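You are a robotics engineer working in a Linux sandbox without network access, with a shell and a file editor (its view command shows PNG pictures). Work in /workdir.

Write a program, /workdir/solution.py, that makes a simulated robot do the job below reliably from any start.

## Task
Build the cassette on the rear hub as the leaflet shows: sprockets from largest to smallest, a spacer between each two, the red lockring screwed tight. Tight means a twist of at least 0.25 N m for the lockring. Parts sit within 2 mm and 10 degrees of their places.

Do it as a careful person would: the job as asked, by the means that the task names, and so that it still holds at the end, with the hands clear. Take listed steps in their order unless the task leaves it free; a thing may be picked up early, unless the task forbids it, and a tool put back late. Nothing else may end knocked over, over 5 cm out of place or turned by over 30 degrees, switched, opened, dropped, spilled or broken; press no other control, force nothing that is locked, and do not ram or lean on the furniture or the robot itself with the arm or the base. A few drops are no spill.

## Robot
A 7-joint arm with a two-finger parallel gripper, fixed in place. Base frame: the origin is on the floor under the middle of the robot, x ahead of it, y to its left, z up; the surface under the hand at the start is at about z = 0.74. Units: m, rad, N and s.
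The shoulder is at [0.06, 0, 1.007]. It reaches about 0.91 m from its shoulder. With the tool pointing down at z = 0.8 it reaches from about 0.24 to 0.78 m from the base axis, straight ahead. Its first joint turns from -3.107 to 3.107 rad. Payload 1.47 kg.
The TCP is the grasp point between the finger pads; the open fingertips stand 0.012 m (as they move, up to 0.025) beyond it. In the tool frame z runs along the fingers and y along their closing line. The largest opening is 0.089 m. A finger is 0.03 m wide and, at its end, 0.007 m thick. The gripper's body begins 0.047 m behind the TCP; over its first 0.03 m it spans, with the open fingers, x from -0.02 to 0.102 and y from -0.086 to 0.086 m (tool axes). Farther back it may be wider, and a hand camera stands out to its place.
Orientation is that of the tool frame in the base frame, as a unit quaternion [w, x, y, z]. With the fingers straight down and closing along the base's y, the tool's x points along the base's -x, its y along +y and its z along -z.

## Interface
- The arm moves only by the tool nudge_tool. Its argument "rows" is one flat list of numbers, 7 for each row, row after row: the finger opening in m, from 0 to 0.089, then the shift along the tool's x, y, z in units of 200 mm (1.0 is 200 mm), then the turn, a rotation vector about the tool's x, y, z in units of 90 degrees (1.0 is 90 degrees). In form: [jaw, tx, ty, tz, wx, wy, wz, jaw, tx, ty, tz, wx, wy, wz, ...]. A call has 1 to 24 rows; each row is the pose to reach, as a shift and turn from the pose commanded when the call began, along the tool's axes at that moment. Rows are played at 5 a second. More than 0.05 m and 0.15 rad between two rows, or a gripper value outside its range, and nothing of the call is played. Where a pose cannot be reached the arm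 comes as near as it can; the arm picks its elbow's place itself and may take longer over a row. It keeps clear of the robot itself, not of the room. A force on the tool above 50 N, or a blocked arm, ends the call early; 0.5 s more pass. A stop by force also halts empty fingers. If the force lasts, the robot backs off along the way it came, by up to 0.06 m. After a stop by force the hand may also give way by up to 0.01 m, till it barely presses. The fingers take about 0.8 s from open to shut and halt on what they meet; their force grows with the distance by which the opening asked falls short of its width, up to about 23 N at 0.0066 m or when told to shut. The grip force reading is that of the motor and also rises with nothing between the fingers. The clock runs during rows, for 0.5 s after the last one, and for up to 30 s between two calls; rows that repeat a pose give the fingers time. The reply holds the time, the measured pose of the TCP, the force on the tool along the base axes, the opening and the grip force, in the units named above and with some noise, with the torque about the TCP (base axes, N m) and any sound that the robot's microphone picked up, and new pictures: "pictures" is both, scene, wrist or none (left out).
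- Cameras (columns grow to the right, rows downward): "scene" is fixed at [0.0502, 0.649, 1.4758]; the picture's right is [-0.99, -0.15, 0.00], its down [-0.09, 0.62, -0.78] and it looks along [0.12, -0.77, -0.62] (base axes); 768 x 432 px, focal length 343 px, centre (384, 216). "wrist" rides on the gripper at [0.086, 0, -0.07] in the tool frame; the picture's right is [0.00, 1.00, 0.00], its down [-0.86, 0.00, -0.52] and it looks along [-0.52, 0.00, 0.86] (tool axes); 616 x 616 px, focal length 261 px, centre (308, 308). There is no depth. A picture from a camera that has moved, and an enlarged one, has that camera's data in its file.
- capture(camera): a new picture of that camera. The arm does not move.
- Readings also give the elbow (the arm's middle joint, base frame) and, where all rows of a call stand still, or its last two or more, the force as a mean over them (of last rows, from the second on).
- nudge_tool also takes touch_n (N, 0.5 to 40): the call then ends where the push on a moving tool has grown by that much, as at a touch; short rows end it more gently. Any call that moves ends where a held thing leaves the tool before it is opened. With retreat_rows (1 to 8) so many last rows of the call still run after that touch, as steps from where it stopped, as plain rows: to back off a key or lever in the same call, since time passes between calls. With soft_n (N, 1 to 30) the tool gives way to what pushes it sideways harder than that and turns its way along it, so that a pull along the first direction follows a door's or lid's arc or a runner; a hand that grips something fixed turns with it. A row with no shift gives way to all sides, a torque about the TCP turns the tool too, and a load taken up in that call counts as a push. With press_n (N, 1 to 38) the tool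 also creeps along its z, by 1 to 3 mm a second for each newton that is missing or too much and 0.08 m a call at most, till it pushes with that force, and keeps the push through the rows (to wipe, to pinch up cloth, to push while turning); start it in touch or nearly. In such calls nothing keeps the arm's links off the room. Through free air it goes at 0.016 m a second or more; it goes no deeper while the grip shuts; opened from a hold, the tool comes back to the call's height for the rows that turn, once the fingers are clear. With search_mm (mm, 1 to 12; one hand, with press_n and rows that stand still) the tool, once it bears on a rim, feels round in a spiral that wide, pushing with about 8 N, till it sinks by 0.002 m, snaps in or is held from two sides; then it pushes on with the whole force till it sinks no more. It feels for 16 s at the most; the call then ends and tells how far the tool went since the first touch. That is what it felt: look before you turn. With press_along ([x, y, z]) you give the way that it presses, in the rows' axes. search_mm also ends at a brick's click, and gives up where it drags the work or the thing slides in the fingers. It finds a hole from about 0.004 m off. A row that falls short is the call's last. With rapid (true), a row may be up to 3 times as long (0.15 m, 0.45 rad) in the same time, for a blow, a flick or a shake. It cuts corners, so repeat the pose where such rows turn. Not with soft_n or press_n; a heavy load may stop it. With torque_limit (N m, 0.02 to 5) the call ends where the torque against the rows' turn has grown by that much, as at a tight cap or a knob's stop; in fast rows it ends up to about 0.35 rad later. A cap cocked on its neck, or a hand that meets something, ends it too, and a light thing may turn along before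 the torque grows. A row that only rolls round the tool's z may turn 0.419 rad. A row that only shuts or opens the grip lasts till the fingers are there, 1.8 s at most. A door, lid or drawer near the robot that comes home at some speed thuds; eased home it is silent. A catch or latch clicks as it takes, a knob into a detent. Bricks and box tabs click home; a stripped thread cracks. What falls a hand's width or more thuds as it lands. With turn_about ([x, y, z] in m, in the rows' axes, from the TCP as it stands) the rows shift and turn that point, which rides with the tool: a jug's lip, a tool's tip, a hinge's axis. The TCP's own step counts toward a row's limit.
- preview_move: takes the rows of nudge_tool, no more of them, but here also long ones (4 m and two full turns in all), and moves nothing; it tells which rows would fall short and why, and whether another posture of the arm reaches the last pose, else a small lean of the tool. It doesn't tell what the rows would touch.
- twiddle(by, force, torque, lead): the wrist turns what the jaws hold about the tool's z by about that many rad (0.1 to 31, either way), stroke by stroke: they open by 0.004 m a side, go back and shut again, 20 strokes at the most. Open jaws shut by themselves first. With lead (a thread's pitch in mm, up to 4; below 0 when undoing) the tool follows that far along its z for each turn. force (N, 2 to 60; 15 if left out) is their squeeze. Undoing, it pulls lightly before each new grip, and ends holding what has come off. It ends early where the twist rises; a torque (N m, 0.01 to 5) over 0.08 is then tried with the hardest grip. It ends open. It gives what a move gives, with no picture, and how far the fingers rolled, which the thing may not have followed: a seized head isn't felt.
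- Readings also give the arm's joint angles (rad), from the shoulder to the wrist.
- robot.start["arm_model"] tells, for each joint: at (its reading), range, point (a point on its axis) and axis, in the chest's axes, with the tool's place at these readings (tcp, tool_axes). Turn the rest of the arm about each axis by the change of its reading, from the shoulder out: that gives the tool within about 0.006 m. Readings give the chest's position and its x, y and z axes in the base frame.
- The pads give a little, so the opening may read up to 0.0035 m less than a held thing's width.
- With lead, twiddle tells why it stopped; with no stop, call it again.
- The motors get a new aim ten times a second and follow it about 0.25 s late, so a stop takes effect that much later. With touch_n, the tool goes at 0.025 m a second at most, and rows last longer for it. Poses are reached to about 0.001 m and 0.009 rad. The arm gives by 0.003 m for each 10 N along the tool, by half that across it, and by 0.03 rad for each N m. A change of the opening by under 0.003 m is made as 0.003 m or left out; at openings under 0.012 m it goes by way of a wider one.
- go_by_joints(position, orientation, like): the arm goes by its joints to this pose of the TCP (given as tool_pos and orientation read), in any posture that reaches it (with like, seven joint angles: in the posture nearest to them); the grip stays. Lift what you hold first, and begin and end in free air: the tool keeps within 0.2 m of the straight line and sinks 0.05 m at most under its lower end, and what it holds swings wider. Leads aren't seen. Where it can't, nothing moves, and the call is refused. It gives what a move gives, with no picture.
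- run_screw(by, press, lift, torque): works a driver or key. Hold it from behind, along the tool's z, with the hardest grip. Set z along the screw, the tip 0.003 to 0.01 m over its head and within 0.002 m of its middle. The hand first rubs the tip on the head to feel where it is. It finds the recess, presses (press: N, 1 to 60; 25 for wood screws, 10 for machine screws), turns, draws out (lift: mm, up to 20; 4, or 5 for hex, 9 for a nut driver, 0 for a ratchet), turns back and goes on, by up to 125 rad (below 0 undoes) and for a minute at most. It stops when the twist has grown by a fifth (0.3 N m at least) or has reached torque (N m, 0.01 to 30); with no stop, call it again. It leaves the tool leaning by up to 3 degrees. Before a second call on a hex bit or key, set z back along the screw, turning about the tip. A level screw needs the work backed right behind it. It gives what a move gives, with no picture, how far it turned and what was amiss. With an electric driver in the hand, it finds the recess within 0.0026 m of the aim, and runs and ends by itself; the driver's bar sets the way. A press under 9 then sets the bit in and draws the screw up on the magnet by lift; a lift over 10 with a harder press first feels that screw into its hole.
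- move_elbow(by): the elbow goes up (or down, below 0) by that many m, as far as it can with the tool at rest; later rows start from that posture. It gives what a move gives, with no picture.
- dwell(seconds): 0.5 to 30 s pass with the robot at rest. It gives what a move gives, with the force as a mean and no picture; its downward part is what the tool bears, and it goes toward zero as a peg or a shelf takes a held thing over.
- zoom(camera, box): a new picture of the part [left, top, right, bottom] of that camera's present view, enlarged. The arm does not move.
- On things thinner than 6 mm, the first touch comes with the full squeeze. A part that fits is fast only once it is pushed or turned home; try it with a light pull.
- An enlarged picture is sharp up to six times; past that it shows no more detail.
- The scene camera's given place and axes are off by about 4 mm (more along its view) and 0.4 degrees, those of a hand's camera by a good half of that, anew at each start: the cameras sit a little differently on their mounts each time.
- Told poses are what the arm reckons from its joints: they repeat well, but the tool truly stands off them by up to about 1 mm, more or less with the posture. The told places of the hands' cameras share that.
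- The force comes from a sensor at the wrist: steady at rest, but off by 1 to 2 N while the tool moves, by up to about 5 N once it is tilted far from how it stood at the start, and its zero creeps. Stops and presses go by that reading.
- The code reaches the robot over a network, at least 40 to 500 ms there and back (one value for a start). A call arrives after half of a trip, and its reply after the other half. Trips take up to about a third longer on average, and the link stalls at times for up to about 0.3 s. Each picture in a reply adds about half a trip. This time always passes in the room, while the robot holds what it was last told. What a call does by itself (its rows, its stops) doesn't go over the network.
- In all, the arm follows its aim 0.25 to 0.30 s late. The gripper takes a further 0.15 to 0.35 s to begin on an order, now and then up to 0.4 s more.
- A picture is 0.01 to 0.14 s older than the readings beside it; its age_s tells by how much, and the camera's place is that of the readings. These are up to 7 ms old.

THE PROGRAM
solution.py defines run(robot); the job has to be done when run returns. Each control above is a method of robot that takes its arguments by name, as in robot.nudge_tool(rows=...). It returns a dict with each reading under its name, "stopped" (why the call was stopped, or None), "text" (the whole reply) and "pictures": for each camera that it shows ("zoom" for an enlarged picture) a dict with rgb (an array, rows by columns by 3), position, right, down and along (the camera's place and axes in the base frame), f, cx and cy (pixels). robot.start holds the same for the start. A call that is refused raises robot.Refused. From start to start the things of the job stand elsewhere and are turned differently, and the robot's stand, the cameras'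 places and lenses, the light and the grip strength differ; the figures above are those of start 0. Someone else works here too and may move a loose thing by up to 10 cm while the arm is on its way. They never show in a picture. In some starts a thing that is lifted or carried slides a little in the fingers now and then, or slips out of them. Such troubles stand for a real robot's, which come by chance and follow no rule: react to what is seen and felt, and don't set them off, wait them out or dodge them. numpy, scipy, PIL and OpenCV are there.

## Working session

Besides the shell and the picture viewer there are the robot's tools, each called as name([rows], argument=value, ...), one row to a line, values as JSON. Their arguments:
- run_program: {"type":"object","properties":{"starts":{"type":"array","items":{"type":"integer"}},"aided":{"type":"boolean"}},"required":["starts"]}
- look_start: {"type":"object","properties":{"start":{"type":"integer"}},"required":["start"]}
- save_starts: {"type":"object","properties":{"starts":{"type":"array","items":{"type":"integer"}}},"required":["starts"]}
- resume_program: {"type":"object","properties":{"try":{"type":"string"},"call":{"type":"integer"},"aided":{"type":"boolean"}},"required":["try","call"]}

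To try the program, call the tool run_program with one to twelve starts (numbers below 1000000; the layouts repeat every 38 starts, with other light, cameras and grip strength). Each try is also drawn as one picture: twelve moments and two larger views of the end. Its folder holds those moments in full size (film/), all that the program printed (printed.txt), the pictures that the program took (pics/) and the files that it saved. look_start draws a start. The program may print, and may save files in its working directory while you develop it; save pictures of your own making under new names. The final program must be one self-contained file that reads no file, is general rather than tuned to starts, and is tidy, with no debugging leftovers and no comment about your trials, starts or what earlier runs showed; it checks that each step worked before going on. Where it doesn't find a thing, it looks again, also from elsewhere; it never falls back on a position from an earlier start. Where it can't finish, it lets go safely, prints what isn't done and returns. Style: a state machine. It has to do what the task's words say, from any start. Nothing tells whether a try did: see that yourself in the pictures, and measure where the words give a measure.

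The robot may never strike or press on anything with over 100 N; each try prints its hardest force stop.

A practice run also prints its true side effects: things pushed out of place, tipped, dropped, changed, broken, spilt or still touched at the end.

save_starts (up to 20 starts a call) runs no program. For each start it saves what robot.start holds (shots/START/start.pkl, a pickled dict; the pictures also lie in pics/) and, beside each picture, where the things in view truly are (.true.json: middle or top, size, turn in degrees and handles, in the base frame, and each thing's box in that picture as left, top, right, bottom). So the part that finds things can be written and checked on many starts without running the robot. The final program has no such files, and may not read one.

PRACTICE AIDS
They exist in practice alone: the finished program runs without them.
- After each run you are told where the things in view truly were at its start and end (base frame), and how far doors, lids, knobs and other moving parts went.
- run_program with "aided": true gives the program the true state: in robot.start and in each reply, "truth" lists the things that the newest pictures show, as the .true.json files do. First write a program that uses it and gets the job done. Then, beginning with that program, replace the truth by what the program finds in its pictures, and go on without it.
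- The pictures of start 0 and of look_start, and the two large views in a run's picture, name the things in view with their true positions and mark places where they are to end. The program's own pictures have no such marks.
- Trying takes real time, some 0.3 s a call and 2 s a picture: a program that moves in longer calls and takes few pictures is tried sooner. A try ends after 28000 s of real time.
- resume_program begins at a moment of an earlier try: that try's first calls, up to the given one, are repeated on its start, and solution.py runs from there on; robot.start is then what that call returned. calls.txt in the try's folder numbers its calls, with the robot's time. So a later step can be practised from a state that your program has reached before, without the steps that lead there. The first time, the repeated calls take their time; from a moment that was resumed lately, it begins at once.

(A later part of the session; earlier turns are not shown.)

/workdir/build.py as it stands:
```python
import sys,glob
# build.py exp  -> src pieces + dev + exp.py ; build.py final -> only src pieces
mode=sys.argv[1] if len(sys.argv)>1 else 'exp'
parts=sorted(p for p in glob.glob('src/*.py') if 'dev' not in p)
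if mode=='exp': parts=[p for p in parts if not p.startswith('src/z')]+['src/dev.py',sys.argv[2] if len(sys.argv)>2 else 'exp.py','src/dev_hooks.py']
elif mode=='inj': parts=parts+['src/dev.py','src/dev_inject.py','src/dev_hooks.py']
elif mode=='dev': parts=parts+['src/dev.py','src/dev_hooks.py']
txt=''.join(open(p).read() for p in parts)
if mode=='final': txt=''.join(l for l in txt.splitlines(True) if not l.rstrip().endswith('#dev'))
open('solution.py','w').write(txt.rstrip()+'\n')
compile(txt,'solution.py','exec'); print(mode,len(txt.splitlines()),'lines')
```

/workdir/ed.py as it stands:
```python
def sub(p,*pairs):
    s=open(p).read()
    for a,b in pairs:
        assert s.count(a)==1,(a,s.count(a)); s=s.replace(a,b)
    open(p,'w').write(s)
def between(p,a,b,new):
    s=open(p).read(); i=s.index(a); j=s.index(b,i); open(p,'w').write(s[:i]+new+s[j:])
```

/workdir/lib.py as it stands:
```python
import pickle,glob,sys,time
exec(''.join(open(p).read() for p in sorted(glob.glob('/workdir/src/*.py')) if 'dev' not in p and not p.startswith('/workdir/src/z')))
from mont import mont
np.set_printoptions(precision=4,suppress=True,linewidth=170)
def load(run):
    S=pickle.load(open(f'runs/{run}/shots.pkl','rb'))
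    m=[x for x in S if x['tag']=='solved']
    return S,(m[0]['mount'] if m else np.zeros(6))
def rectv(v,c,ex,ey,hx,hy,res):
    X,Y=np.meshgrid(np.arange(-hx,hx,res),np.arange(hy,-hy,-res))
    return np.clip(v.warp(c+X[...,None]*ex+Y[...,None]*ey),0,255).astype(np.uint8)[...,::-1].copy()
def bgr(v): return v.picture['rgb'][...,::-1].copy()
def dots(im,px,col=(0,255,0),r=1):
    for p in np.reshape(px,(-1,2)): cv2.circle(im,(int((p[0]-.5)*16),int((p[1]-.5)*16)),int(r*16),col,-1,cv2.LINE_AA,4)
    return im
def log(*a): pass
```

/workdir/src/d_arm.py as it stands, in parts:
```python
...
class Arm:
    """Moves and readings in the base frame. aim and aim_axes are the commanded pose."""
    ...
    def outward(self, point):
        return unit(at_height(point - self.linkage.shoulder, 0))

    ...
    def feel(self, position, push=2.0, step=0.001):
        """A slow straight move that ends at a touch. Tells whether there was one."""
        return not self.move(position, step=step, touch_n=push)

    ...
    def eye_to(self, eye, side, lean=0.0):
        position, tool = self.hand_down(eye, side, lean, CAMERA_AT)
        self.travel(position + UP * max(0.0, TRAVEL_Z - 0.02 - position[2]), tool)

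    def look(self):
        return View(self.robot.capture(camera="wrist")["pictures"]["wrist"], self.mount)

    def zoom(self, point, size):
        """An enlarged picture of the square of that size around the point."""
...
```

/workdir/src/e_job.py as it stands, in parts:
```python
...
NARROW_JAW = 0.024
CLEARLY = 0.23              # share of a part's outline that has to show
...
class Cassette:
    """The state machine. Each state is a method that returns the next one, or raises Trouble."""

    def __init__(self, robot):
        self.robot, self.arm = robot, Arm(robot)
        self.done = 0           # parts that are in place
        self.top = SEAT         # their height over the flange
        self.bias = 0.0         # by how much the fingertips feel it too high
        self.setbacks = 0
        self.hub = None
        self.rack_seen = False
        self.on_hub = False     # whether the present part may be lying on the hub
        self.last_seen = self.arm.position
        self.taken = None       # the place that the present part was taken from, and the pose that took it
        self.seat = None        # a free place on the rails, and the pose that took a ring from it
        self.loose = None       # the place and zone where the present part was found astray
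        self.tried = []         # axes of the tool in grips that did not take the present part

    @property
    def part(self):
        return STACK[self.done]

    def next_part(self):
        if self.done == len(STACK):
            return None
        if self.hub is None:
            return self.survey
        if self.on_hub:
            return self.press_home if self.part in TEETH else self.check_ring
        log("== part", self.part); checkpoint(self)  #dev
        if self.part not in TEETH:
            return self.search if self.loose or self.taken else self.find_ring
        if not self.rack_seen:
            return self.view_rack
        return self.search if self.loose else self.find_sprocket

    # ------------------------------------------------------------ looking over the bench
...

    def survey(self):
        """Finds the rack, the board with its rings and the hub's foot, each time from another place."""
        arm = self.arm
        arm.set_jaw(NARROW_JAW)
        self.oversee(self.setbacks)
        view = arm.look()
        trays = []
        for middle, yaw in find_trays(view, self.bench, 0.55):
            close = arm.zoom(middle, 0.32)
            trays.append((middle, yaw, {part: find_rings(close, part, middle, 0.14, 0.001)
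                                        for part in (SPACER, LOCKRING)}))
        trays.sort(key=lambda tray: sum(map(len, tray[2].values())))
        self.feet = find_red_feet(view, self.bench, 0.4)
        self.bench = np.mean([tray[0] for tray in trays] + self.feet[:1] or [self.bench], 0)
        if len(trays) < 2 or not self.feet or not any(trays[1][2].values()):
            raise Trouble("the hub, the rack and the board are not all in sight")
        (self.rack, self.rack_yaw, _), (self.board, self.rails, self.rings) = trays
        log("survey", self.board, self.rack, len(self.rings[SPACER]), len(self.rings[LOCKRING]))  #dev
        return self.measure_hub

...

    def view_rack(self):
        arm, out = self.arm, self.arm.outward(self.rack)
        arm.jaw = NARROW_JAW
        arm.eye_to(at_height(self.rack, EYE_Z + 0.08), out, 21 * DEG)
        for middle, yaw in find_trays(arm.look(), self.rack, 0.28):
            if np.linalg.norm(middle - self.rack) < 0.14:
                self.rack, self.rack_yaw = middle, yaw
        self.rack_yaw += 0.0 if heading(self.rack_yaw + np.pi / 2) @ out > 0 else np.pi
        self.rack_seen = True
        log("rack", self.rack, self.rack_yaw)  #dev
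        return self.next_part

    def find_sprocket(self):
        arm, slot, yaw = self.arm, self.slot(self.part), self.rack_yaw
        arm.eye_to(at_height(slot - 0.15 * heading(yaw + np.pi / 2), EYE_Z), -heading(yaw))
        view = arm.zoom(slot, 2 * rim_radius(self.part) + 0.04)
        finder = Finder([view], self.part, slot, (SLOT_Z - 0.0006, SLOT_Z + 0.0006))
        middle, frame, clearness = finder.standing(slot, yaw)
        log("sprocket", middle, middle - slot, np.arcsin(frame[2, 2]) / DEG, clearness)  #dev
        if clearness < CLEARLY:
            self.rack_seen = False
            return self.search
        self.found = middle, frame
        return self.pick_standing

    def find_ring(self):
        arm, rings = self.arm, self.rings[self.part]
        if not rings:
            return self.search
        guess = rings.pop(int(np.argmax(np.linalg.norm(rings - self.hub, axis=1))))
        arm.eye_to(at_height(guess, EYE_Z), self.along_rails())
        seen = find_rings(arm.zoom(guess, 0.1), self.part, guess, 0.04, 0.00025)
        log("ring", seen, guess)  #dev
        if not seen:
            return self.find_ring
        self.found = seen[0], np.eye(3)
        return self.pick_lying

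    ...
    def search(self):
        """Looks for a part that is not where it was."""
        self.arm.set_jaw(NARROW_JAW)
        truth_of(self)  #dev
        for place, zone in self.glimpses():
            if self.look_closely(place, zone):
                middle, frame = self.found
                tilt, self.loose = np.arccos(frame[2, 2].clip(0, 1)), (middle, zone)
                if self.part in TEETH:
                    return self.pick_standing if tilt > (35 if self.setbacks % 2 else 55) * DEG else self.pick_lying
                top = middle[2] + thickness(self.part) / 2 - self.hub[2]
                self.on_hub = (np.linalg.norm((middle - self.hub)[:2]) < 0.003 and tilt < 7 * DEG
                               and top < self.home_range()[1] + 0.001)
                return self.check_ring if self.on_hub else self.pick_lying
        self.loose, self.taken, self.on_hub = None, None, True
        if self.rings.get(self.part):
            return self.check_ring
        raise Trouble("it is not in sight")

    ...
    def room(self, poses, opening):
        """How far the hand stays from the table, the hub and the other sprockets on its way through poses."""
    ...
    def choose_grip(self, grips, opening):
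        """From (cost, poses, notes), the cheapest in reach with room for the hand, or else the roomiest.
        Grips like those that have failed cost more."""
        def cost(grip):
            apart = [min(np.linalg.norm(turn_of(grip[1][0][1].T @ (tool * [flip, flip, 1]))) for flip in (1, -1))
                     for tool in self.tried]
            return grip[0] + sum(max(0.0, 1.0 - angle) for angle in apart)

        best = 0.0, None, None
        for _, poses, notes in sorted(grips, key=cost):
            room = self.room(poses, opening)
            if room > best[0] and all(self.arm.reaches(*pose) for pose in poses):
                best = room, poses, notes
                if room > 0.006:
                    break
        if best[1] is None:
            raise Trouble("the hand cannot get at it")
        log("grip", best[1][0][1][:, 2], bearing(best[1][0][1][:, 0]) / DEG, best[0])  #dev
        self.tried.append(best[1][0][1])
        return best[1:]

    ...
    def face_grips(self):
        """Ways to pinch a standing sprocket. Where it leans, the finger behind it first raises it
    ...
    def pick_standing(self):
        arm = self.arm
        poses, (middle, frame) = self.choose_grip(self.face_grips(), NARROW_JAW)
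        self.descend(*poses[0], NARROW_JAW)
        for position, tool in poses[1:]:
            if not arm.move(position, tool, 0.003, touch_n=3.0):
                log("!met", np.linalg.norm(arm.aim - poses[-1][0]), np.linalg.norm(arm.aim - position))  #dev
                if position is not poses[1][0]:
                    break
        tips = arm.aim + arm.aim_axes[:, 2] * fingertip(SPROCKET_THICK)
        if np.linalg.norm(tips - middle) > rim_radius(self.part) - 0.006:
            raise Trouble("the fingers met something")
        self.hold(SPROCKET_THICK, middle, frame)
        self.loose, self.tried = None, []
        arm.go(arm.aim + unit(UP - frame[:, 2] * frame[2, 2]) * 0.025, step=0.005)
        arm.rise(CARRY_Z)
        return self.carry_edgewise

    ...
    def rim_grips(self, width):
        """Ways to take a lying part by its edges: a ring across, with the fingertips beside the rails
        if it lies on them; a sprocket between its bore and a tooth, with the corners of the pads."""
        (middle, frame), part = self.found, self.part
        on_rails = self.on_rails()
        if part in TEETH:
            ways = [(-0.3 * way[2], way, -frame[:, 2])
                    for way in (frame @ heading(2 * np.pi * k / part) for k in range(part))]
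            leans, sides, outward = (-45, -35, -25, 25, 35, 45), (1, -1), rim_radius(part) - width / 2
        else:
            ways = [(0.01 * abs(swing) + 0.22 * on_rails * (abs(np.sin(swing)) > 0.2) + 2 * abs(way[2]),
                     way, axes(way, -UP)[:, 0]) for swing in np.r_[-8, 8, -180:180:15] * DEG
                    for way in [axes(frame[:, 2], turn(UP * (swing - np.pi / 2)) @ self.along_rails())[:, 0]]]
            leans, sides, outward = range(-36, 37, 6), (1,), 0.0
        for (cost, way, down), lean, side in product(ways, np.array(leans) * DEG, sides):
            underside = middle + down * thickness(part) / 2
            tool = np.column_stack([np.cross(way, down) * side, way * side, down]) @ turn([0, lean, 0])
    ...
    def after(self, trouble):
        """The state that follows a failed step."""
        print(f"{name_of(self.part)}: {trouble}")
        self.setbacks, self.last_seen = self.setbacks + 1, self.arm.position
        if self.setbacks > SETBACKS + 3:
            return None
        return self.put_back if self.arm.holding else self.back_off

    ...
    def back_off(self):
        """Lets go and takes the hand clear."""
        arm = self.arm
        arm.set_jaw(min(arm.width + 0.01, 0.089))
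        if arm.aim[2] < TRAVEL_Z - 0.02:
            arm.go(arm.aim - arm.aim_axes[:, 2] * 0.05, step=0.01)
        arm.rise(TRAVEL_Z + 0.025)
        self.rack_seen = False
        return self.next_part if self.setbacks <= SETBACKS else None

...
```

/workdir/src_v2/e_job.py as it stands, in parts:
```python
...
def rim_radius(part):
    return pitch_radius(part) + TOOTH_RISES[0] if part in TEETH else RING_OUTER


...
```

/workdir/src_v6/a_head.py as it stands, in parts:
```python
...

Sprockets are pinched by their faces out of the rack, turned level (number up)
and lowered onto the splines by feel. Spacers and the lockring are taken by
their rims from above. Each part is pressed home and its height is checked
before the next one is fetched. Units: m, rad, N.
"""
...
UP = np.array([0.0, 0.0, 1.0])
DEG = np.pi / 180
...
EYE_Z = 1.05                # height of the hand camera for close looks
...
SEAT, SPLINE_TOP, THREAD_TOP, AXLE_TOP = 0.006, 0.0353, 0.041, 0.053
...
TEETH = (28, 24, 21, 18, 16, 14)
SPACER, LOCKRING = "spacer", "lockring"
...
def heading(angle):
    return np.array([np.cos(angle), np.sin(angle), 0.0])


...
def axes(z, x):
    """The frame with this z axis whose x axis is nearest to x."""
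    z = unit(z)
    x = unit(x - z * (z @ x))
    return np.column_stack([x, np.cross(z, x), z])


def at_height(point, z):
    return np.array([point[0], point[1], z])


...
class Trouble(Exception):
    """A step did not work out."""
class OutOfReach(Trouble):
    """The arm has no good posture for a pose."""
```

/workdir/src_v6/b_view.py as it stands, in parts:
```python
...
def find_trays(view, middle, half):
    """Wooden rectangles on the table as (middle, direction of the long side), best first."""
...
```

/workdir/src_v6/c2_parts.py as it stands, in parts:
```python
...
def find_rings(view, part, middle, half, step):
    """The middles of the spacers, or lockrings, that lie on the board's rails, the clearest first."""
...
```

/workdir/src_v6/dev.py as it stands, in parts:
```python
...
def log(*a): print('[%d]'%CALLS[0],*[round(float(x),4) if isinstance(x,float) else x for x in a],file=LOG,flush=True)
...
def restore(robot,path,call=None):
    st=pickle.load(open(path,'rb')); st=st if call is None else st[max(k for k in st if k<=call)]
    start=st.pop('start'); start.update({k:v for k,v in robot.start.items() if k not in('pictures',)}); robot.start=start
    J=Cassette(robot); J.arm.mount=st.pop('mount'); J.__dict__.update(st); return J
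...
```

```bash
cd /workdir && for s in 118 144 135; do echo == $s; grep -nE '^\[[0-9]+\] (!|TROUBLE|grip|sprocket|rack)' runs/056_start$s/log.txt | cut -c1-190 | grep -v glimpse | awk '!seen[substr($0,index($0,"]")+2,18)]++' | head -44; done
```

```text
== 118
4:[19] rack [ 0.698 -0.014  0.75 ] 4.3982
6:[21] sprocket [ 0.7243 -0.0841  0.8065] [-0.001   0.0044 -0.    ] -2.5044 0.4817
7:[21] grip [ 0.0413 -0.0143 -0.999 ] 70.8821 0.0301
8:[29] !LEAN -0.0084
9:[31] !DROP 1.4973 [ 0.7098 -0.0794  0.8611]
10:[31] TROUBLE pick_standing it slipped out of the fingers (test) [ 0.7098 -0.0794  0.8611] 47.7
14:[38] sprocket [ 0.7161 -0.0837  0.8071] [-0.0052  0.0022  0.0006] -2.8072 0.0739
15:[40] !true [([0.744, -0.093, 0.76], 161)]
17:[50] !close 28 [ 0.743  -0.0926  0.7599] 18.5156 0.5825
18:[50] grip [ 0.0787 -0.1003 -0.9918] -27.9816 0.0365
25:[74] grip [ 0.  0. -1.] -63.0 0.0327
34:[107] sprocket [0.7643 0.0339 0.7988] [ 0.0004 -0.0004  0.0004] -3.1608 0.4536
35:[107] grip [ 0.052  -0.0183 -0.9985] 70.6338 0.0213
36:[115] !LEAN 0.006
37:[117] !DROP 0.818 [0.7395 0.0419 0.8546]
42:[124] sprocket [0.7466 0.0207 0.7976] [-0.0174 -0.0136 -0.0009] -7.8188 0.0578
43:[126] !true [([0.734, 0.046, 0.794], 115)]
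45:[136] !close 24 [0.7331 0.0456 0.7944] 65.5447 0.4145
51:[147] !close 24 [0.733  0.0456 0.7946] 65.523 0.4114
69:[180] !close 24 [0.7333 0.0457 0.7938] 65.5353 0.3946
75:[191] !close 24 [0.7332 0.0457 0.7944] 65.532 0.4118
90:[214] !GIVEUP 24
== 144
4:[19] rack [0.55  0.154 0.75 ] 4.2412
6:[21] sprocket [0.5647 0.0801 0.8063] [-0.0006  0.0041 -0.0002] -2.3673 0.4336
7:[21] grip [ 0.0366 -0.0191 -0.9991] 62.3899 0.0301
8:[29] !LEAN 0.0119
9:[31] !DROP 0.8143 [0.5413 0.0918 0.8541]
10:[31] TROUBLE pick_standing it slipped out of the fingers (test) [0.5413 0.0918 0.8541] 57.6
14:[38] sprocket [0.5528 0.0655 0.8068] [-0.0125 -0.0105  0.0003] -4.5083 0.0747
15:[40] !true [([0.53, 0.099, 0.801], 116)]
17:[48] !close 28 [0.5299 0.0985 0.8006] 63.6225 0.4671
18:[48] grip [ 0. -0. -1.] 62.1036 0.018
19:[51] !met 0.0632 0.0217
28:[88] grip [ 0.  0. -1.] -63.0 0.0327
37:[121] sprocket [0.6228 0.1904 0.798 ] [ 0.0008  0.003  -0.0005] -2.9662 0.4124
38:[121] grip [ 0.0457 -0.0242 -0.9987] 62.1416 0.0202
39:[129] !LEAN -0.0079
40:[131] !DROP 0.8274 [0.6102 0.1971 0.8528]
45:[138] sprocket [0.6074 0.1936 0.7981] [-0.0147  0.0061 -0.0004] 2.1096 0.0588
46:[140] !true [([0.6, 0.203, 0.802], 128)]
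48:[148] !close 24 [0.5999 0.2027 0.802 ] 52.0511 0.5282
49:[148] grip [ 0.1744 -0.0925 -0.9803] 62.0717 0.0103
54:[165] !true [([0.629, 0.187, 0.763], 180)]
55:[169] !close 24 [0.629  0.1868 0.7632] 0.2705 0.6793
56:[169] grip [ 0.3879 -0.1647 -0.9069] -23.6799 0.0111
58:[177] TROUBLE pick_lying it slipped out of the fingers [0.6113 0.2311 0.8798] 396.0
60:[182] rack [0.542 0.158 0.75 ] 4.2935
62:[184] !true [([0.626, 0.177, 0.76], 158)]
63:[188] !close 24 [0.6258 0.1768 0.7596] 21.3604 0.7051
64:[188] grip [-0.1607 -0.2427 -0.9567] -63.8803 0.0104
67:[198] rack [0.538 0.158 0.75 ] 4.2935
69:[200] !true [([0.621, 0.167, 0.759], 159)]
70:[204] !close 24 [0.6216 0.1671 0.7587] 20.2929 0.7131
71:[204] grip [ 0.1141  0.2176 -0.9694] 6.401 0.0173
85:[258] sprocket [0.5641 0.2178 0.7919] [ 0.0007  0.0027 -0.0005] -4.6277 0.3462
86:[258] grip [ 0.073  -0.0343 -0.9967] 64.837 0.0307
87:[266] !LEAN 0.0044
88:[268] !DROP 0.2853 [0.5472 0.226  0.8486]
93:[275] sprocket [0.5779 0.2337 0.7931] [0.0145 0.0186 0.0007] -0.3153 0.0749
94:[277] !true [([0.537, 0.231, 0.791], 137)]
96:[285] !close 21 [0.5377 0.2304 0.7901] 42.4558 0.5155
97:[285] grip [ 0.2228 -0.1051 -0.9692] 64.745 0.0262
113:[356] sprocket [0.5097 0.1044 0.786 ] [-0.0029  0.0035 -0.0004] -4.5488 0.3323
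114:[356] grip [ 0.0718 -0.0336 -0.9969] 64.9381 0.0186
115:[364] !LEAN 0.0102
116:[366] !DROP 0.9346 [0.487  0.1148 0.8329]
== 135
4:[19] rack [0.252 0.558 0.75 ] 6.1261
6:[21] sprocket [0.3152 0.5962 0.8072] [-0.0062 -0.0005  0.0006] -2.8096 0.495
7:[21] grip [ 0.0085  0.0483 -0.9988] 170.0306 0.0309
8:[29] !LEAN 0.0009
9:[31] !DROP 0.5305 [0.3119 0.5731 0.8626]
10:[31] TROUBLE pick_standing it slipped out of the fingers (test) [0.3119 0.5731 0.8626] 51.7
14:[38] sprocket [0.3176 0.58   0.8063] [-0.0038 -0.0166 -0.0002] -11.3 0.0525
15:[40] !true [([0.309, 0.561, 0.805], 130)]
17:[48] !close 28 [0.3101 0.5619 0.8048] 49.5457 0.4035
18:[48] grip [ 0.0374  0.2069 -0.9777] 169.7551 0.0247
19:[51] !met 0.0646 0.0123
20:[52] !met 0.0573 0.0029
26:[63] !close 28 [0.3099 0.5613 0.805 ] 49.6963 0.4657
27:[63] grip [-0.0461 -0.0753 -0.9961] 81.5939 0.0101
34:[88] grip [ 0.  0. -1.] -42.0 0.0327
41:[119] sprocket [0.1921 0.6188 0.7988] [-0.0058  0.0026  0.0004] -3.2266 0.4605
42:[119] grip [ 0.0096  0.0555 -0.9984] 170.2216 0.0224
56:[183] sprocket [0.1838 0.5698 0.7932] [-0.0065  0.002   0.0008] -2.9707 0.3865
57:[183] grip [ 0.0088  0.0511 -0.9987] 170.2738 0.0339
72:[251] sprocket [0.305  0.5517 0.7871] [-0.0087  0.0035  0.0008] -0.1125 0.4013
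73:[251] grip [ 0.0003  0.0019 -1.    ] 170.3612 0.0282
84:[305] !axle not felt
85:[305] TROUBLE fit_flat it has shifted in the fingers [0.5031 0.5034 0.9191] 713.3
99:[354] sprocket [0.2988 0.5022 0.7827] [-0.0072  0.0023  0.0004] 0.0921 0.4349
100:[354] grip [-0.0003 -0.0016 -1.    ] 170.2832 0.0677
101:[364] !DROP 1.4952 [0.3094 0.5083 0.9976]
102:[364] TROUBLE carry_edgewise it slipped out of the fingers (test) [0.3094 0.5083 0.9976] 869.1
107:[380] !true [([0.184, 0.672, 0.745], 7)]
109:[390] !close 16 [0.1854 0.6726 0.7459] 6.7355 0.5892
110:[390] grip [ 0.0508  0.3093 -0.9496] 80.82 0.0227
111:[396] TROUBLE pick_lying the fingers did not close on it [0.2121 0.6751 0.7732] 938.7
113:[401] rack [0.252 0.562 0.75 ] 6.1261
115:[403] !true [([0.194, 0.676, 0.741], 0)]
116:[409] !close 16 [0.1954 0.6768 0.7422] 0.0255 0.6108
117:[409] grip [-0.3167  0.2799 -0.9063] -41.4679 0.0167
118:[413] !floor 0.0003
124:[423] !true [([0.195, 0.677, 0.741], 0)]
125:[429] !close 16 [0.1961 0.6774 0.7418] 0.1468 0.6072
126:[429] grip [ 0.4221  0.0207 -0.9063] -177.1948 0.0167
127:[434] !floor 0.0005
130:[441] rack [0.248 0.562 0.75 ] 6.1261
134:[449] grip [ 0.2965  0.3011 -0.9063] -134.5559 0.0167
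135:[454] !floor 0.0004
140:[463] !true [([0.198, 0.679, 0.741], 0)]
```

```bash
cd /workdir && python3 - <<'E'
from ed import *
import inspect,ed
print(inspect.getsource(ed))
E
cat exp.py; grep -E '^\[[0-9]+\] (!close|!true|TROUBLE|== )' runs/056_start144/log.txt | tail -22 | head -8 | cut -c1-150; grep -n "== part" runs/056_start118/log.txt | head -5; sed -n '115,123p' runs/056_start118/calls.txt | cut -c1-120
```

```text
def sub(p,*pairs):
    s=open(p).read()
    for a,b in pairs:
        assert s.count(a)==1,(a,s.count(a)); s=s.replace(a,b)
    open(p,'w').write(s)
def between(p,a,b,new):
    s=open(p).read(); i=s.index(a); j=s.index(b,i); open(p,'w').write(s[:i]+new+s[j:])

def sp(job):
    T=[t for t in job.robot.capture(camera='wrist').get('truth',[]) if 'sprocket spacer' in t['name'] and np.linalg.norm((np.array(t['centre'])-job.hub)[:2])<.06]
    return [(np.round((np.array(t['centre'])-job.hub)*1e3).tolist(),t['tilt']) for t in T]
def touch(job,swing,how):
    arm, tool = job.arm, turn(UP * swing) @ job.hub_tool
    arm.jaw=.038; tips = job.hub + UP * (fingertip(arm.jaw) + job.bias)
    arm.go(tips + UP * (AXLE_TOP + 0.007), tool)
    arm.feel(tips + UP * (job.top - 0.005), 3.0, 0.0012); first=arm.position[2]-tips[2]
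    if first>job.top+.0048:
        if how=='twist': arm.press(3.0,50*DEG)
        if how=='rub':
            arm.rub([tips+.0016*heading(a) for a in np.arange(1,17)*np.pi/4]+[tips],3.0)
        if how=='both':
            arm.rub([tips+.0016*heading(a) for a in np.arange(1,9)*np.pi/4]+[tips],3.0); arm.press(3.0,50*DEG)
    top=arm.position[2]-tips[2]; w=arm.width; arm.rise(tips[2]+AXLE_TOP+.007)
    log('touch',how,round(swing/DEG),first,top,w); return top
def run(robot):
    start=pickle.load(open('/workdir/shots/97/start.pkl','rb')); start.update({k:v for k,v in robot.start.items() if k!='pictures'}); robot.start=start
    job=Cassette(robot); arm=job.arm; job.hub=np.array([.5029,.5025,.8514]); job.done=3; job.top=.0132; job.bias=.0007
    job.approach=bearing(arm.outward(job.hub))+50*DEG; job.hub_tool=axes(-UP,heading(job.approach-np.pi/2)); rng=np.random.default_rng(1)
    for how in ['twist','rub','both']*5:
        s=sp(job); n=0
        for k in range(6):
            if touch(job,k%3*60*DEG,how)<job.top+.0048: break
            n+=1
        log('RES',how,n,s,sp(job))
        if n==6: continue
        arm.jaw=.052; low=job.hub+UP*(job.top+job.bias+fingertip(.042)); arm.go(low+UP*.05,job.hub_tool); arm.feel(low-UP*.002,2.5,.0015); arm.set_jaw(0.0)
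        if abs(arm.width-.041)>.003: log('no ring',arm.width); arm.set_jaw(.052); arm.rise(low[2]+.05); continue
        arm.move(low+UP*.030,step=.003,soft_n=2.); arm.resync(0,0); off=.0013*(job.hub_tool@heading(rng.choice([0,np.pi])+rng.uniform(-.7,.7)))
        arm.go(low+UP*.028+off,job.hub_tool); arm.feel(low+UP*.015+off,2.5); log('stop',arm.position-low+UP*(job.top+.0018))
        arm.set_jaw(.052); arm.rise(low[2]+.05)
[410] TROUBLE pick_standing the hand cannot get at it [0.4135 0.0559 1.0126] 923.3
[411] == part 18
[413] == part 18
[415] !true [([0.482, 0.118, 0.781], 122)]
[419] !close 18 [0.4825 0.1172 0.7811] 57.8001 0.4859
[419] TROUBLE pick_standing the hand cannot get at it [0.4126 0.0555 1.0131] 938.0
[420] == part 18
[422] == part 18
3:[17] == part 28
5:[19] == part 28
11:[34] == part 28
13:[36] == part 28
23:[72] == part spacer
115 232.8 s nudge_tool
116 234.4 s nudge_tool
117 236.1 s nudge_tool
118 237.7 s nudge_tool
119 240.0 s nudge_tool
120 241.8 s nudge_tool
121 243.9 s go_by_joints
122 244.1 s capture
123 246.7 s go_by_joints
```

```bash
cd /workdir && python3 - <<'E'
from ed import *
sub('src/e_job.py',
('''            raise Trouble("the hand cannot get at it")''','''            raise OutOfReach("the hand cannot get at it")'''),
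('''        poses, (middle, frame) = self.choose_grip(self.face_grips(), NARROW_JAW)
''','''        try:
            poses, (middle, frame) = self.choose_grip(self.face_grips(), NARROW_JAW)
        except OutOfReach:
            return self.pick_lying
'''))
E
cat > exp.py <<'E'
def run(robot):
    import glob
    t=robot.start['t']; here=np.array(robot.start['tool_pos'])
    run_,call=min(CASES,key=lambda c:abs(c[2]-t))[:2]
    job=restore(robot,f'/workdir/runs/{run_}/states.pkl',call); job.setbacks=1; done=job.done; state=job.next_part
    while state and job.done==done and job.setbacks<8:
        try: state=state()
        except (Trouble, robot.Refused) as trouble:
            log("TROUBLE", state.__name__, trouble, job.arm.position); state=job.after(trouble)
    log('END',job.done-done,job.setbacks)
CASES=[('056_start118',122,244),('056_start144',413,927)]
E
python3 build.py exp; grep -n "== part 24" runs/056_start118/log.txt | head -4; sed -n '413p' runs/056_start144/calls.txt
```

```text
exp 1622 lines
31:[103] == part 24
33:[105] == part 24
39:[120] == part 24
41:[122] == part 24
413 930.0 s capture
```

resume_program(try="056_start118", call=122, aided=true)

```text
start 118: the program ran to its end; ended at 389 s after 80 calls; force stops 0; side effects: none; picture: runs/057_start118/film.png
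truly, at the start (base frame, m): twenty-eight tooth sprocket middle [0.725, -0.084, 0.806], turned -109.0 degrees; sprocket spacer middle [0.485, -0.336, 0.759], turned -61.0 degrees; twenty-four tooth sprocket middle [0.766, 0.034, 0.798], turned -109.0 degrees; sprocket spacer middle [0.521, -0.402, 0.759], turned -61.0 degrees; twenty-one tooth sprocket middle [0.719, 0.051, 0.793], turned -109.0 degrees; sprocket spacer middle [0.557, -0.468, 0.759], turned -61.0 degrees; eighteen tooth sprocket middle [0.679, -0.068, 0.787], turned -109.0 degrees; sprocket spacer middle [0.551, -0.3, 0.759], turned -61.0 degrees; sixteen tooth sprocket middle [0.633, -0.052, 0.783], turned -109.0 degrees; sprocket spacer middle [0.587, -0.365, 0.759], turned -61.0 degrees; fourteen tooth sprocket middle [0.674, 0.066, 0.779], turned -109.0 degrees; lockring middle [0.624, -0.431, 0.761], turned -61.0 degrees
truly, at the end (base frame, m): twenty-eight tooth sprocket middle [0.66, -0.25, 0.859], turned -92.0 degrees; sprocket spacer middle [0.485, -0.336, 0.759], turned -61.0 degrees; twenty-four tooth sprocket middle [0.734, 0.046, 0.794], turned -113.0 degrees; sprocket spacer middle [0.521, -0.402, 0.759], turned -61.0 degrees; twenty-one tooth sprocket middle [0.717, 0.051, 0.792], turned -110.0 degrees; sprocket spacer middle [0.66, -0.25, 0.862], turned 47.0 degrees; eighteen tooth sprocket middle [0.676, -0.067, 0.787], turned -110.0 degrees; sprocket spacer middle [0.551, -0.3, 0.759], turned -61.0 degrees; sixteen tooth sprocket middle [0.632, -0.051, 0.783], turned -109.0 degrees; sprocket spacer middle [0.587, -0.365, 0.759], turned -61.0 degrees; fourteen tooth sprocket middle [0.673, 0.067, 0.779], turned -109.0 degrees; lockring middle [0.624, -0.431, 0.761], turned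 -61.0 degrees; sprocket rack middle [0.699, -0.011, 0.751], turned -109.0 degrees
24-tooth sprocket: the hand cannot get at it
24-tooth sprocket: the hand cannot get at it
24-tooth sprocket: the hand cannot get at it
24-tooth sprocket: the hand cannot get at it
24-tooth sprocket: the hand cannot get at it
24-tooth sprocket: the hand cannot get at it
24-tooth sprocket: the hand cannot get at it
```

resume_program(try="056_start144", call=413, aided=true)

```text
start 144: the program ran to its end; ended at 997 s after 28 calls; force stops 0; side effects: none; picture: runs/058_start144/film.png
truly, at the start (base frame, m): twenty-eight tooth sprocket middle [0.565, 0.08, 0.806], turned -118.0 degrees; sprocket spacer middle [0.482, -0.083, 0.759], turned -64.0 degrees; twenty-four tooth sprocket middle [0.623, 0.191, 0.798], turned -118.0 degrees; sprocket spacer middle [0.515, -0.15, 0.759], turned -64.0 degrees; twenty-one tooth sprocket middle [0.579, 0.214, 0.793], turned -118.0 degrees; sprocket spacer middle [0.548, -0.218, 0.759], turned -64.0 degrees; eighteen tooth sprocket middle [0.521, 0.103, 0.787], turned -118.0 degrees; sprocket spacer middle [0.55, -0.05, 0.759], turned -64.0 degrees; sixteen tooth sprocket middle [0.479, 0.126, 0.783], turned -118.0 degrees; sprocket spacer middle [0.583, -0.117, 0.759], turned -64.0 degrees; fourteen tooth sprocket middle [0.537, 0.236, 0.779], turned -118.0 degrees; lockring middle [0.616, -0.184, 0.761], turned -64.0 degrees; spacer board middle [0.549, -0.134, 0.748], turned -64.0 degrees
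truly, at the end (base frame, m): twenty-eight tooth sprocket middle [0.66, 0.0, 0.859], turned 111.0 degrees; twenty-four tooth sprocket middle [0.66, 0.0, 0.864], turned -128.0 degrees; twenty-one tooth sprocket middle [0.66, 0.0, 0.87], turned 150.0 degrees; eighteen tooth sprocket middle [0.66, 0.0, 0.876], turned -129.0 degrees; sprocket spacer middle [0.55, -0.05, 0.759], turned -64.0 degrees; sixteen tooth sprocket middle [0.473, 0.12, 0.783], turned -114.0 degrees; sprocket spacer middle [0.583, -0.117, 0.759], turned -64.0 degrees; fourteen tooth sprocket middle [0.521, 0.236, 0.779], turned -114.0 degrees; lockring middle [0.616, -0.184, 0.761], turned -64.0 degrees; leaflet middle [0.863, -0.105, 0.873], turned -90.0 degrees; spacer board middle [0.549, -0.134, 0.748], turned -64.0 degrees; sprocket rack middle [0.544, 0.155, 0.751], turned -113.0 degrees
```

```bash
cd /workdir && python3 - <<'E'
from ed import *
sub('src/e_job.py',
('''            leans, sides, outward = (-45, -35, -25, 25, 35, 45), (1, -1), rim_radius(part) - width / 2''',
 '''            leans, sides, outward = np.r_[-65:-20:10, 25:70:10], (1, -1), rim_radius(part) - width / 2'''))
E
cat > t17.py <<'E'
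from lib import *
st=pickle.load(open('runs/056_start118/states.pkl','rb')); s=dict(st[122])
class R: start=s.pop('start')
J=Cassette(R); s.pop('mount'); J.__dict__.update(s)
back=heading(J.rack_yaw+np.pi/2)
for tilt,m in ((65.5,[.7331,.0456,.7944]),(0,[.6,.15,.741]),(20,[.6,.15,.76])):
    n=back*np.sin(tilt*DEG)+UP*np.cos(tilt*DEG)
    J.found=np.array(m),axes(n,heading(J.rack_yaw)); t=time.time(); w=rim_radius(24)-.0165; J.tried=[]
    poses,_=J.choose_grip(J.rim_grips(w),w+.008); print(poses[-1][0],poses[-1][1].T.round(2).tolist(),J.room(poses,w+.008),time.time()-t)
E
python3 t17.py; python3 build.py exp
```

```text
[0.7346 0.0094 0.8174] [[0.95, -0.31, -0.01], [-0.31, -0.95, -0.0], [-0.01, 0.0, -1.0]] 0.008514170789264976 0.07923102378845215
[0.6136 0.1813 0.7665] [[-0.86, 0.28, -0.42], [0.31, 0.95, 0.0], [0.4, -0.13, -0.91]] 0.016162410315551327 0.17853760719299316
[0.6008 0.114  0.7828] [[-0.95, 0.31, -0.09], [0.31, 0.95, 0.0], [0.08, -0.03, -1.0]] 0.03752543464545377 0.03859114646911621
exp 1622 lines
```

resume_program(try="056_start118", call=122, aided=true)

```text
start 118: the program ran to its end; ended at 466 s after 101 calls; force stops 0; side effects: none; picture: runs/059_start118/film.png
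truly, at the start (base frame, m): twenty-eight tooth sprocket middle [0.725, -0.084, 0.806], turned -109.0 degrees; sprocket spacer middle [0.485, -0.336, 0.759], turned -61.0 degrees; twenty-four tooth sprocket middle [0.766, 0.034, 0.798], turned -109.0 degrees; sprocket spacer middle [0.521, -0.402, 0.759], turned -61.0 degrees; twenty-one tooth sprocket middle [0.719, 0.051, 0.793], turned -109.0 degrees; sprocket spacer middle [0.557, -0.468, 0.759], turned -61.0 degrees; eighteen tooth sprocket middle [0.679, -0.068, 0.787], turned -109.0 degrees; sprocket spacer middle [0.551, -0.3, 0.759], turned -61.0 degrees; sixteen tooth sprocket middle [0.633, -0.052, 0.783], turned -109.0 degrees; sprocket spacer middle [0.587, -0.365, 0.759], turned -61.0 degrees; fourteen tooth sprocket middle [0.674, 0.066, 0.779], turned -109.0 degrees; lockring middle [0.624, -0.431, 0.761], turned -61.0 degrees
truly, at the end (base frame, m): twenty-eight tooth sprocket middle [0.66, -0.25, 0.859], turned -92.0 degrees; sprocket spacer middle [0.485, -0.336, 0.759], turned -61.0 degrees; twenty-four tooth sprocket middle [0.66, -0.25, 0.864], turned 31.0 degrees; sprocket spacer middle [0.521, -0.402, 0.759], turned -61.0 degrees; twenty-one tooth sprocket middle [0.717, 0.051, 0.792], turned -110.0 degrees; eighteen tooth sprocket middle [0.676, -0.067, 0.787], turned -110.0 degrees; sprocket spacer middle [0.551, -0.3, 0.759], turned -61.0 degrees; sixteen tooth sprocket middle [0.632, -0.051, 0.783], turned -109.0 degrees; sprocket spacer middle [0.587, -0.365, 0.759], turned -61.0 degrees; fourteen tooth sprocket middle [0.673, 0.067, 0.779], turned -109.0 degrees; lockring middle [0.624, -0.431, 0.761], turned -61.0 degrees; spacer board middle [0.554, -0.384, 0.748], turned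 -61.0 degrees; leaflet middle [0.949, -0.308, 0.873], turned -98.0 degrees; sprocket rack middle [0.699, -0.011, 0.751], turned -109.0 degrees
24-tooth sprocket: it slipped out of the fingers
24-tooth sprocket: it slipped out of the fingers
```

```bash
cd /workdir && cut -c1-170 runs/059_start118/log.txt | grep -v glimpse; echo; cut -c1-170 runs/058_start144/log.txt | grep -v glimpse
```

```text
[0] == part 24
[2] sprocket [0.7469 0.0209 0.7984] [-0.017  -0.0134 -0.0001] -7.6368 0.0593
[4] !true [([0.734, 0.046, 0.794], 115)]
[14] !close 24 [0.7331 0.0457 0.7943] 65.5218 0.4046
[14] grip [ 0.0166  0.0807 -0.9966] -16.8795 0.0083
[20] held 0.0356 0.0349
[24] TROUBLE carry_flat it slipped out of the fingers [ 0.67   -0.2679  0.9819]
[32] pressed -0.0053 0.0079
[33] snap not home
[38] pressed -0.0052 0.008
[39] snap not home
[42] !true []
[60] !close 24 [ 0.429  -0.0004  0.7419] 0.4777 0.7418
[60] grip [ 0.2648 -0.3294 -0.9063] 128.799 0.0161
[65] !floor 0.0007
[67] held 0.0325 0.0349
[68] TROUBLE pick_lying it slipped out of the fingers [0.4574 0.0185 0.7779]
[71] == part 24
[73] rack [ 0.698 -0.01   0.75 ] 4.3982
[73] == part 24
[75] !true []
[79] !close 24 [ 0.4246 -0.0041  0.7421] 0.3378 0.7065
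[79] grip [ 0.2686  0.3263 -0.9063] -129.467 0.0161
[83] !floor 0.0005
[85] held 0.0339 0.0349
[91] lowered 0.047 0.0467
[92] lowered 0.0441 0.0114
[100] pressed 0.0003 0.0135
[101] END 1 0

[0] == part 18
[2] !true [([0.483, 0.117, 0.78], 124)]
[6] !close 18 [0.4835 0.1171 0.7804] 56.0088 0.476
[6] grip [-0.2282 -0.0223 -0.9734] 147.6794 0.0149
[12] held 0.0219 0.0229
[18] lowered 0.0472 0.0467
[19] lowered 0.044 0.0222
[27] pressed 0.0005 0.0245
[28] END 1 0
```

```bash
cd /workdir && cp -r src src_v7 && python3 - <<'E'
from ed import *
p='src/e_job.py'
between(p,'    def __init__(self, robot):','    @property','''    def __init__(self, robot):
        self.robot, self.arm = robot, Arm(robot)
        # The bench, as it was last seen.
        self.bench = None       # its middle
        self.feet = []          # places where the hub may stand
        self.hub = None         # the middle of its flange
        self.spline = None      # the bearing of a spline
        self.approach = None    # the bearing along which sprockets are brought to it
        self.hub_tool = None    # the tool's axes for work on the stack
        self.rack, self.rack_yaw = None, None
        self.board, self.rails = None, None
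        self.rings = {}         # places of the spacers and of the lockring on the board
        self.seat = None        # a free place on the rails, and the pose that took a ring from it
        # The stack.
        self.done = 0           # parts that are in place
        self.top = SEAT         # their height over the flange
        self.bias = 0.0         # by how much the fingertips feel it too high
        # The present part.
        self.found = None       # its middle and frame
        self.loose = None       # the place and zone where it was found astray
        self.taken = None       # the place that it was taken from, and the pose that took it
        self.grip = None        # its middle and frame in the tool's axes
        self.frame = None       # the frame that it is to have on the hub
        self.on_hub = False     # whether it may be lying on the hub
        self.tried = []         # axes of the tool in grips that did not take it
        self.setbacks = 0
        self.last_seen = self.arm.position

''')
sub(p,('''        if self.part not in TEETH:
            return self.search if self.loose or self.taken else self.find_ring
        if not self.rack_seen:
            return self.view_rack
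        return self.search if self.loose else self.find_sprocket
''','''        if self.part in TEETH:
            return self.view_rack
        return self.search if self.loose or self.taken else self.find_ring
'''),
('''        view = arm.look()
        trays = []
        for middle, yaw in find_trays(view, self.bench, 0.55):
            close = arm.zoom(middle, 0.32)
            trays.append((middle, yaw, {part: find_rings(close, part, middle, 0.14, 0.001)
                                        for part in (SPACER, LOCKRING)}))
''','''        view = arm.look()
        trays = [(middle, yaw, self.rings_on(middle)) for middle, yaw in find_trays(view, self.bench, 0.55)]
'''),
('''    def survey(self):''','''    def rings_on(self, tray):
        view = self.arm.zoom(tray, 0.32)
        return {part: find_rings(view, part, tray, 0.14, 0.001) for part in (SPACER, LOCKRING)}

    def survey(self):'''),
('''        if clearness < CLEARLY:
            self.rack_seen = False
''','''        if clearness < CLEARLY:
'''),
('''        if not seen:
            return self.find_ring
''','''        if not seen:
            return self.view_board
'''),
('''        self.rack_seen = False
        return self.next_part if''','''        return self.next_part if'''))
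between(p,'    def view_rack(self):','    def find_sprocket','''    def view_tray(self, middle, yaw):
        """Where the tray that was seen here stands now, and its direction to the robot's right."""
        arm, out = self.arm, self.arm.outward(middle)
        arm.jaw = NARROW_JAW
        for _ in range(3):
            arm.eye_to(at_height(middle, EYE_Z + 0.08), out, 21 * DEG)
            trays, before = find_trays(arm.look(), middle, 0.28), middle
            middle, yaw = next((tray for tray in trays if np.linalg.norm(tray[0] - before) < 0.14), (middle, yaw))
            log("tray", middle, yaw, len(trays))  #dev
            if np.linalg.norm(middle - before) < 0.02:
                break
        return middle, yaw + (0.0 if heading(yaw + np.pi / 2) @ out > 0 else np.pi)

    def view_rack(self):
        self.rack, self.rack_yaw = self.view_tray(self.rack, self.rack_yaw)
        return self.search if self.loose else self.find_sprocket

    def view_board(self):
        """Follows the board if it has been moved."""
        board, self.rails = self.view_tray(self.board, self.rails)
        if np.linalg.norm(board - self.board) > 0.015:
            self.board, self.rings, self.seat = board, self.rings_on(board), None
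            log("!board", board, self.rings)  #dev
            raise Trouble("the board has been moved")
        return self.find_ring

''')
sub('src/a_head.py',('''turned level (number up)
and lowered onto the splines by feel. Spacers and the lockring are taken by
their rims from above. Each part is pressed home and its height is checked
before the next one is fetched. Units: m, rad, N.''','''turned level and lowered
onto the splines by feel. Spacers and the lockring are taken by their rims from
above. Each part is pressed home and its height is checked before the next one is
fetched; a part that is not where it should be is searched for. Units: m, rad, N.'''))
E
cp src/dev_inject.py src/dev_inject_drops.py; cat > src/dev_inject.py <<'E'

# injected stale memory: as if somebody had moved a tray or a ring
RNG=np.random.default_rng(); SEEN=set()
_np=Cassette.next_part
def next_part(self):
    if self.hub is not None and self.done<12 and self.done not in SEEN:
        SEEN.add(self.done); d=RNG.uniform(.06,.1)*heading(RNG.uniform(0,7))
        if self.part in TEETH and RNG.random()<.6:
            self.rack=self.rack+d; log('!STALE rack',d)
        if self.part not in TEETH and RNG.random()<.5:
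            self.board=self.board+d; self.rings={k:[r+d for r in v] for k,v in self.rings.items()}; self.seat=None; log('!STALE board',d)
    return _np(self)
Cassette.next_part=next_part
E
python3 build.py inj
```

```text
inj 1657 lines
```

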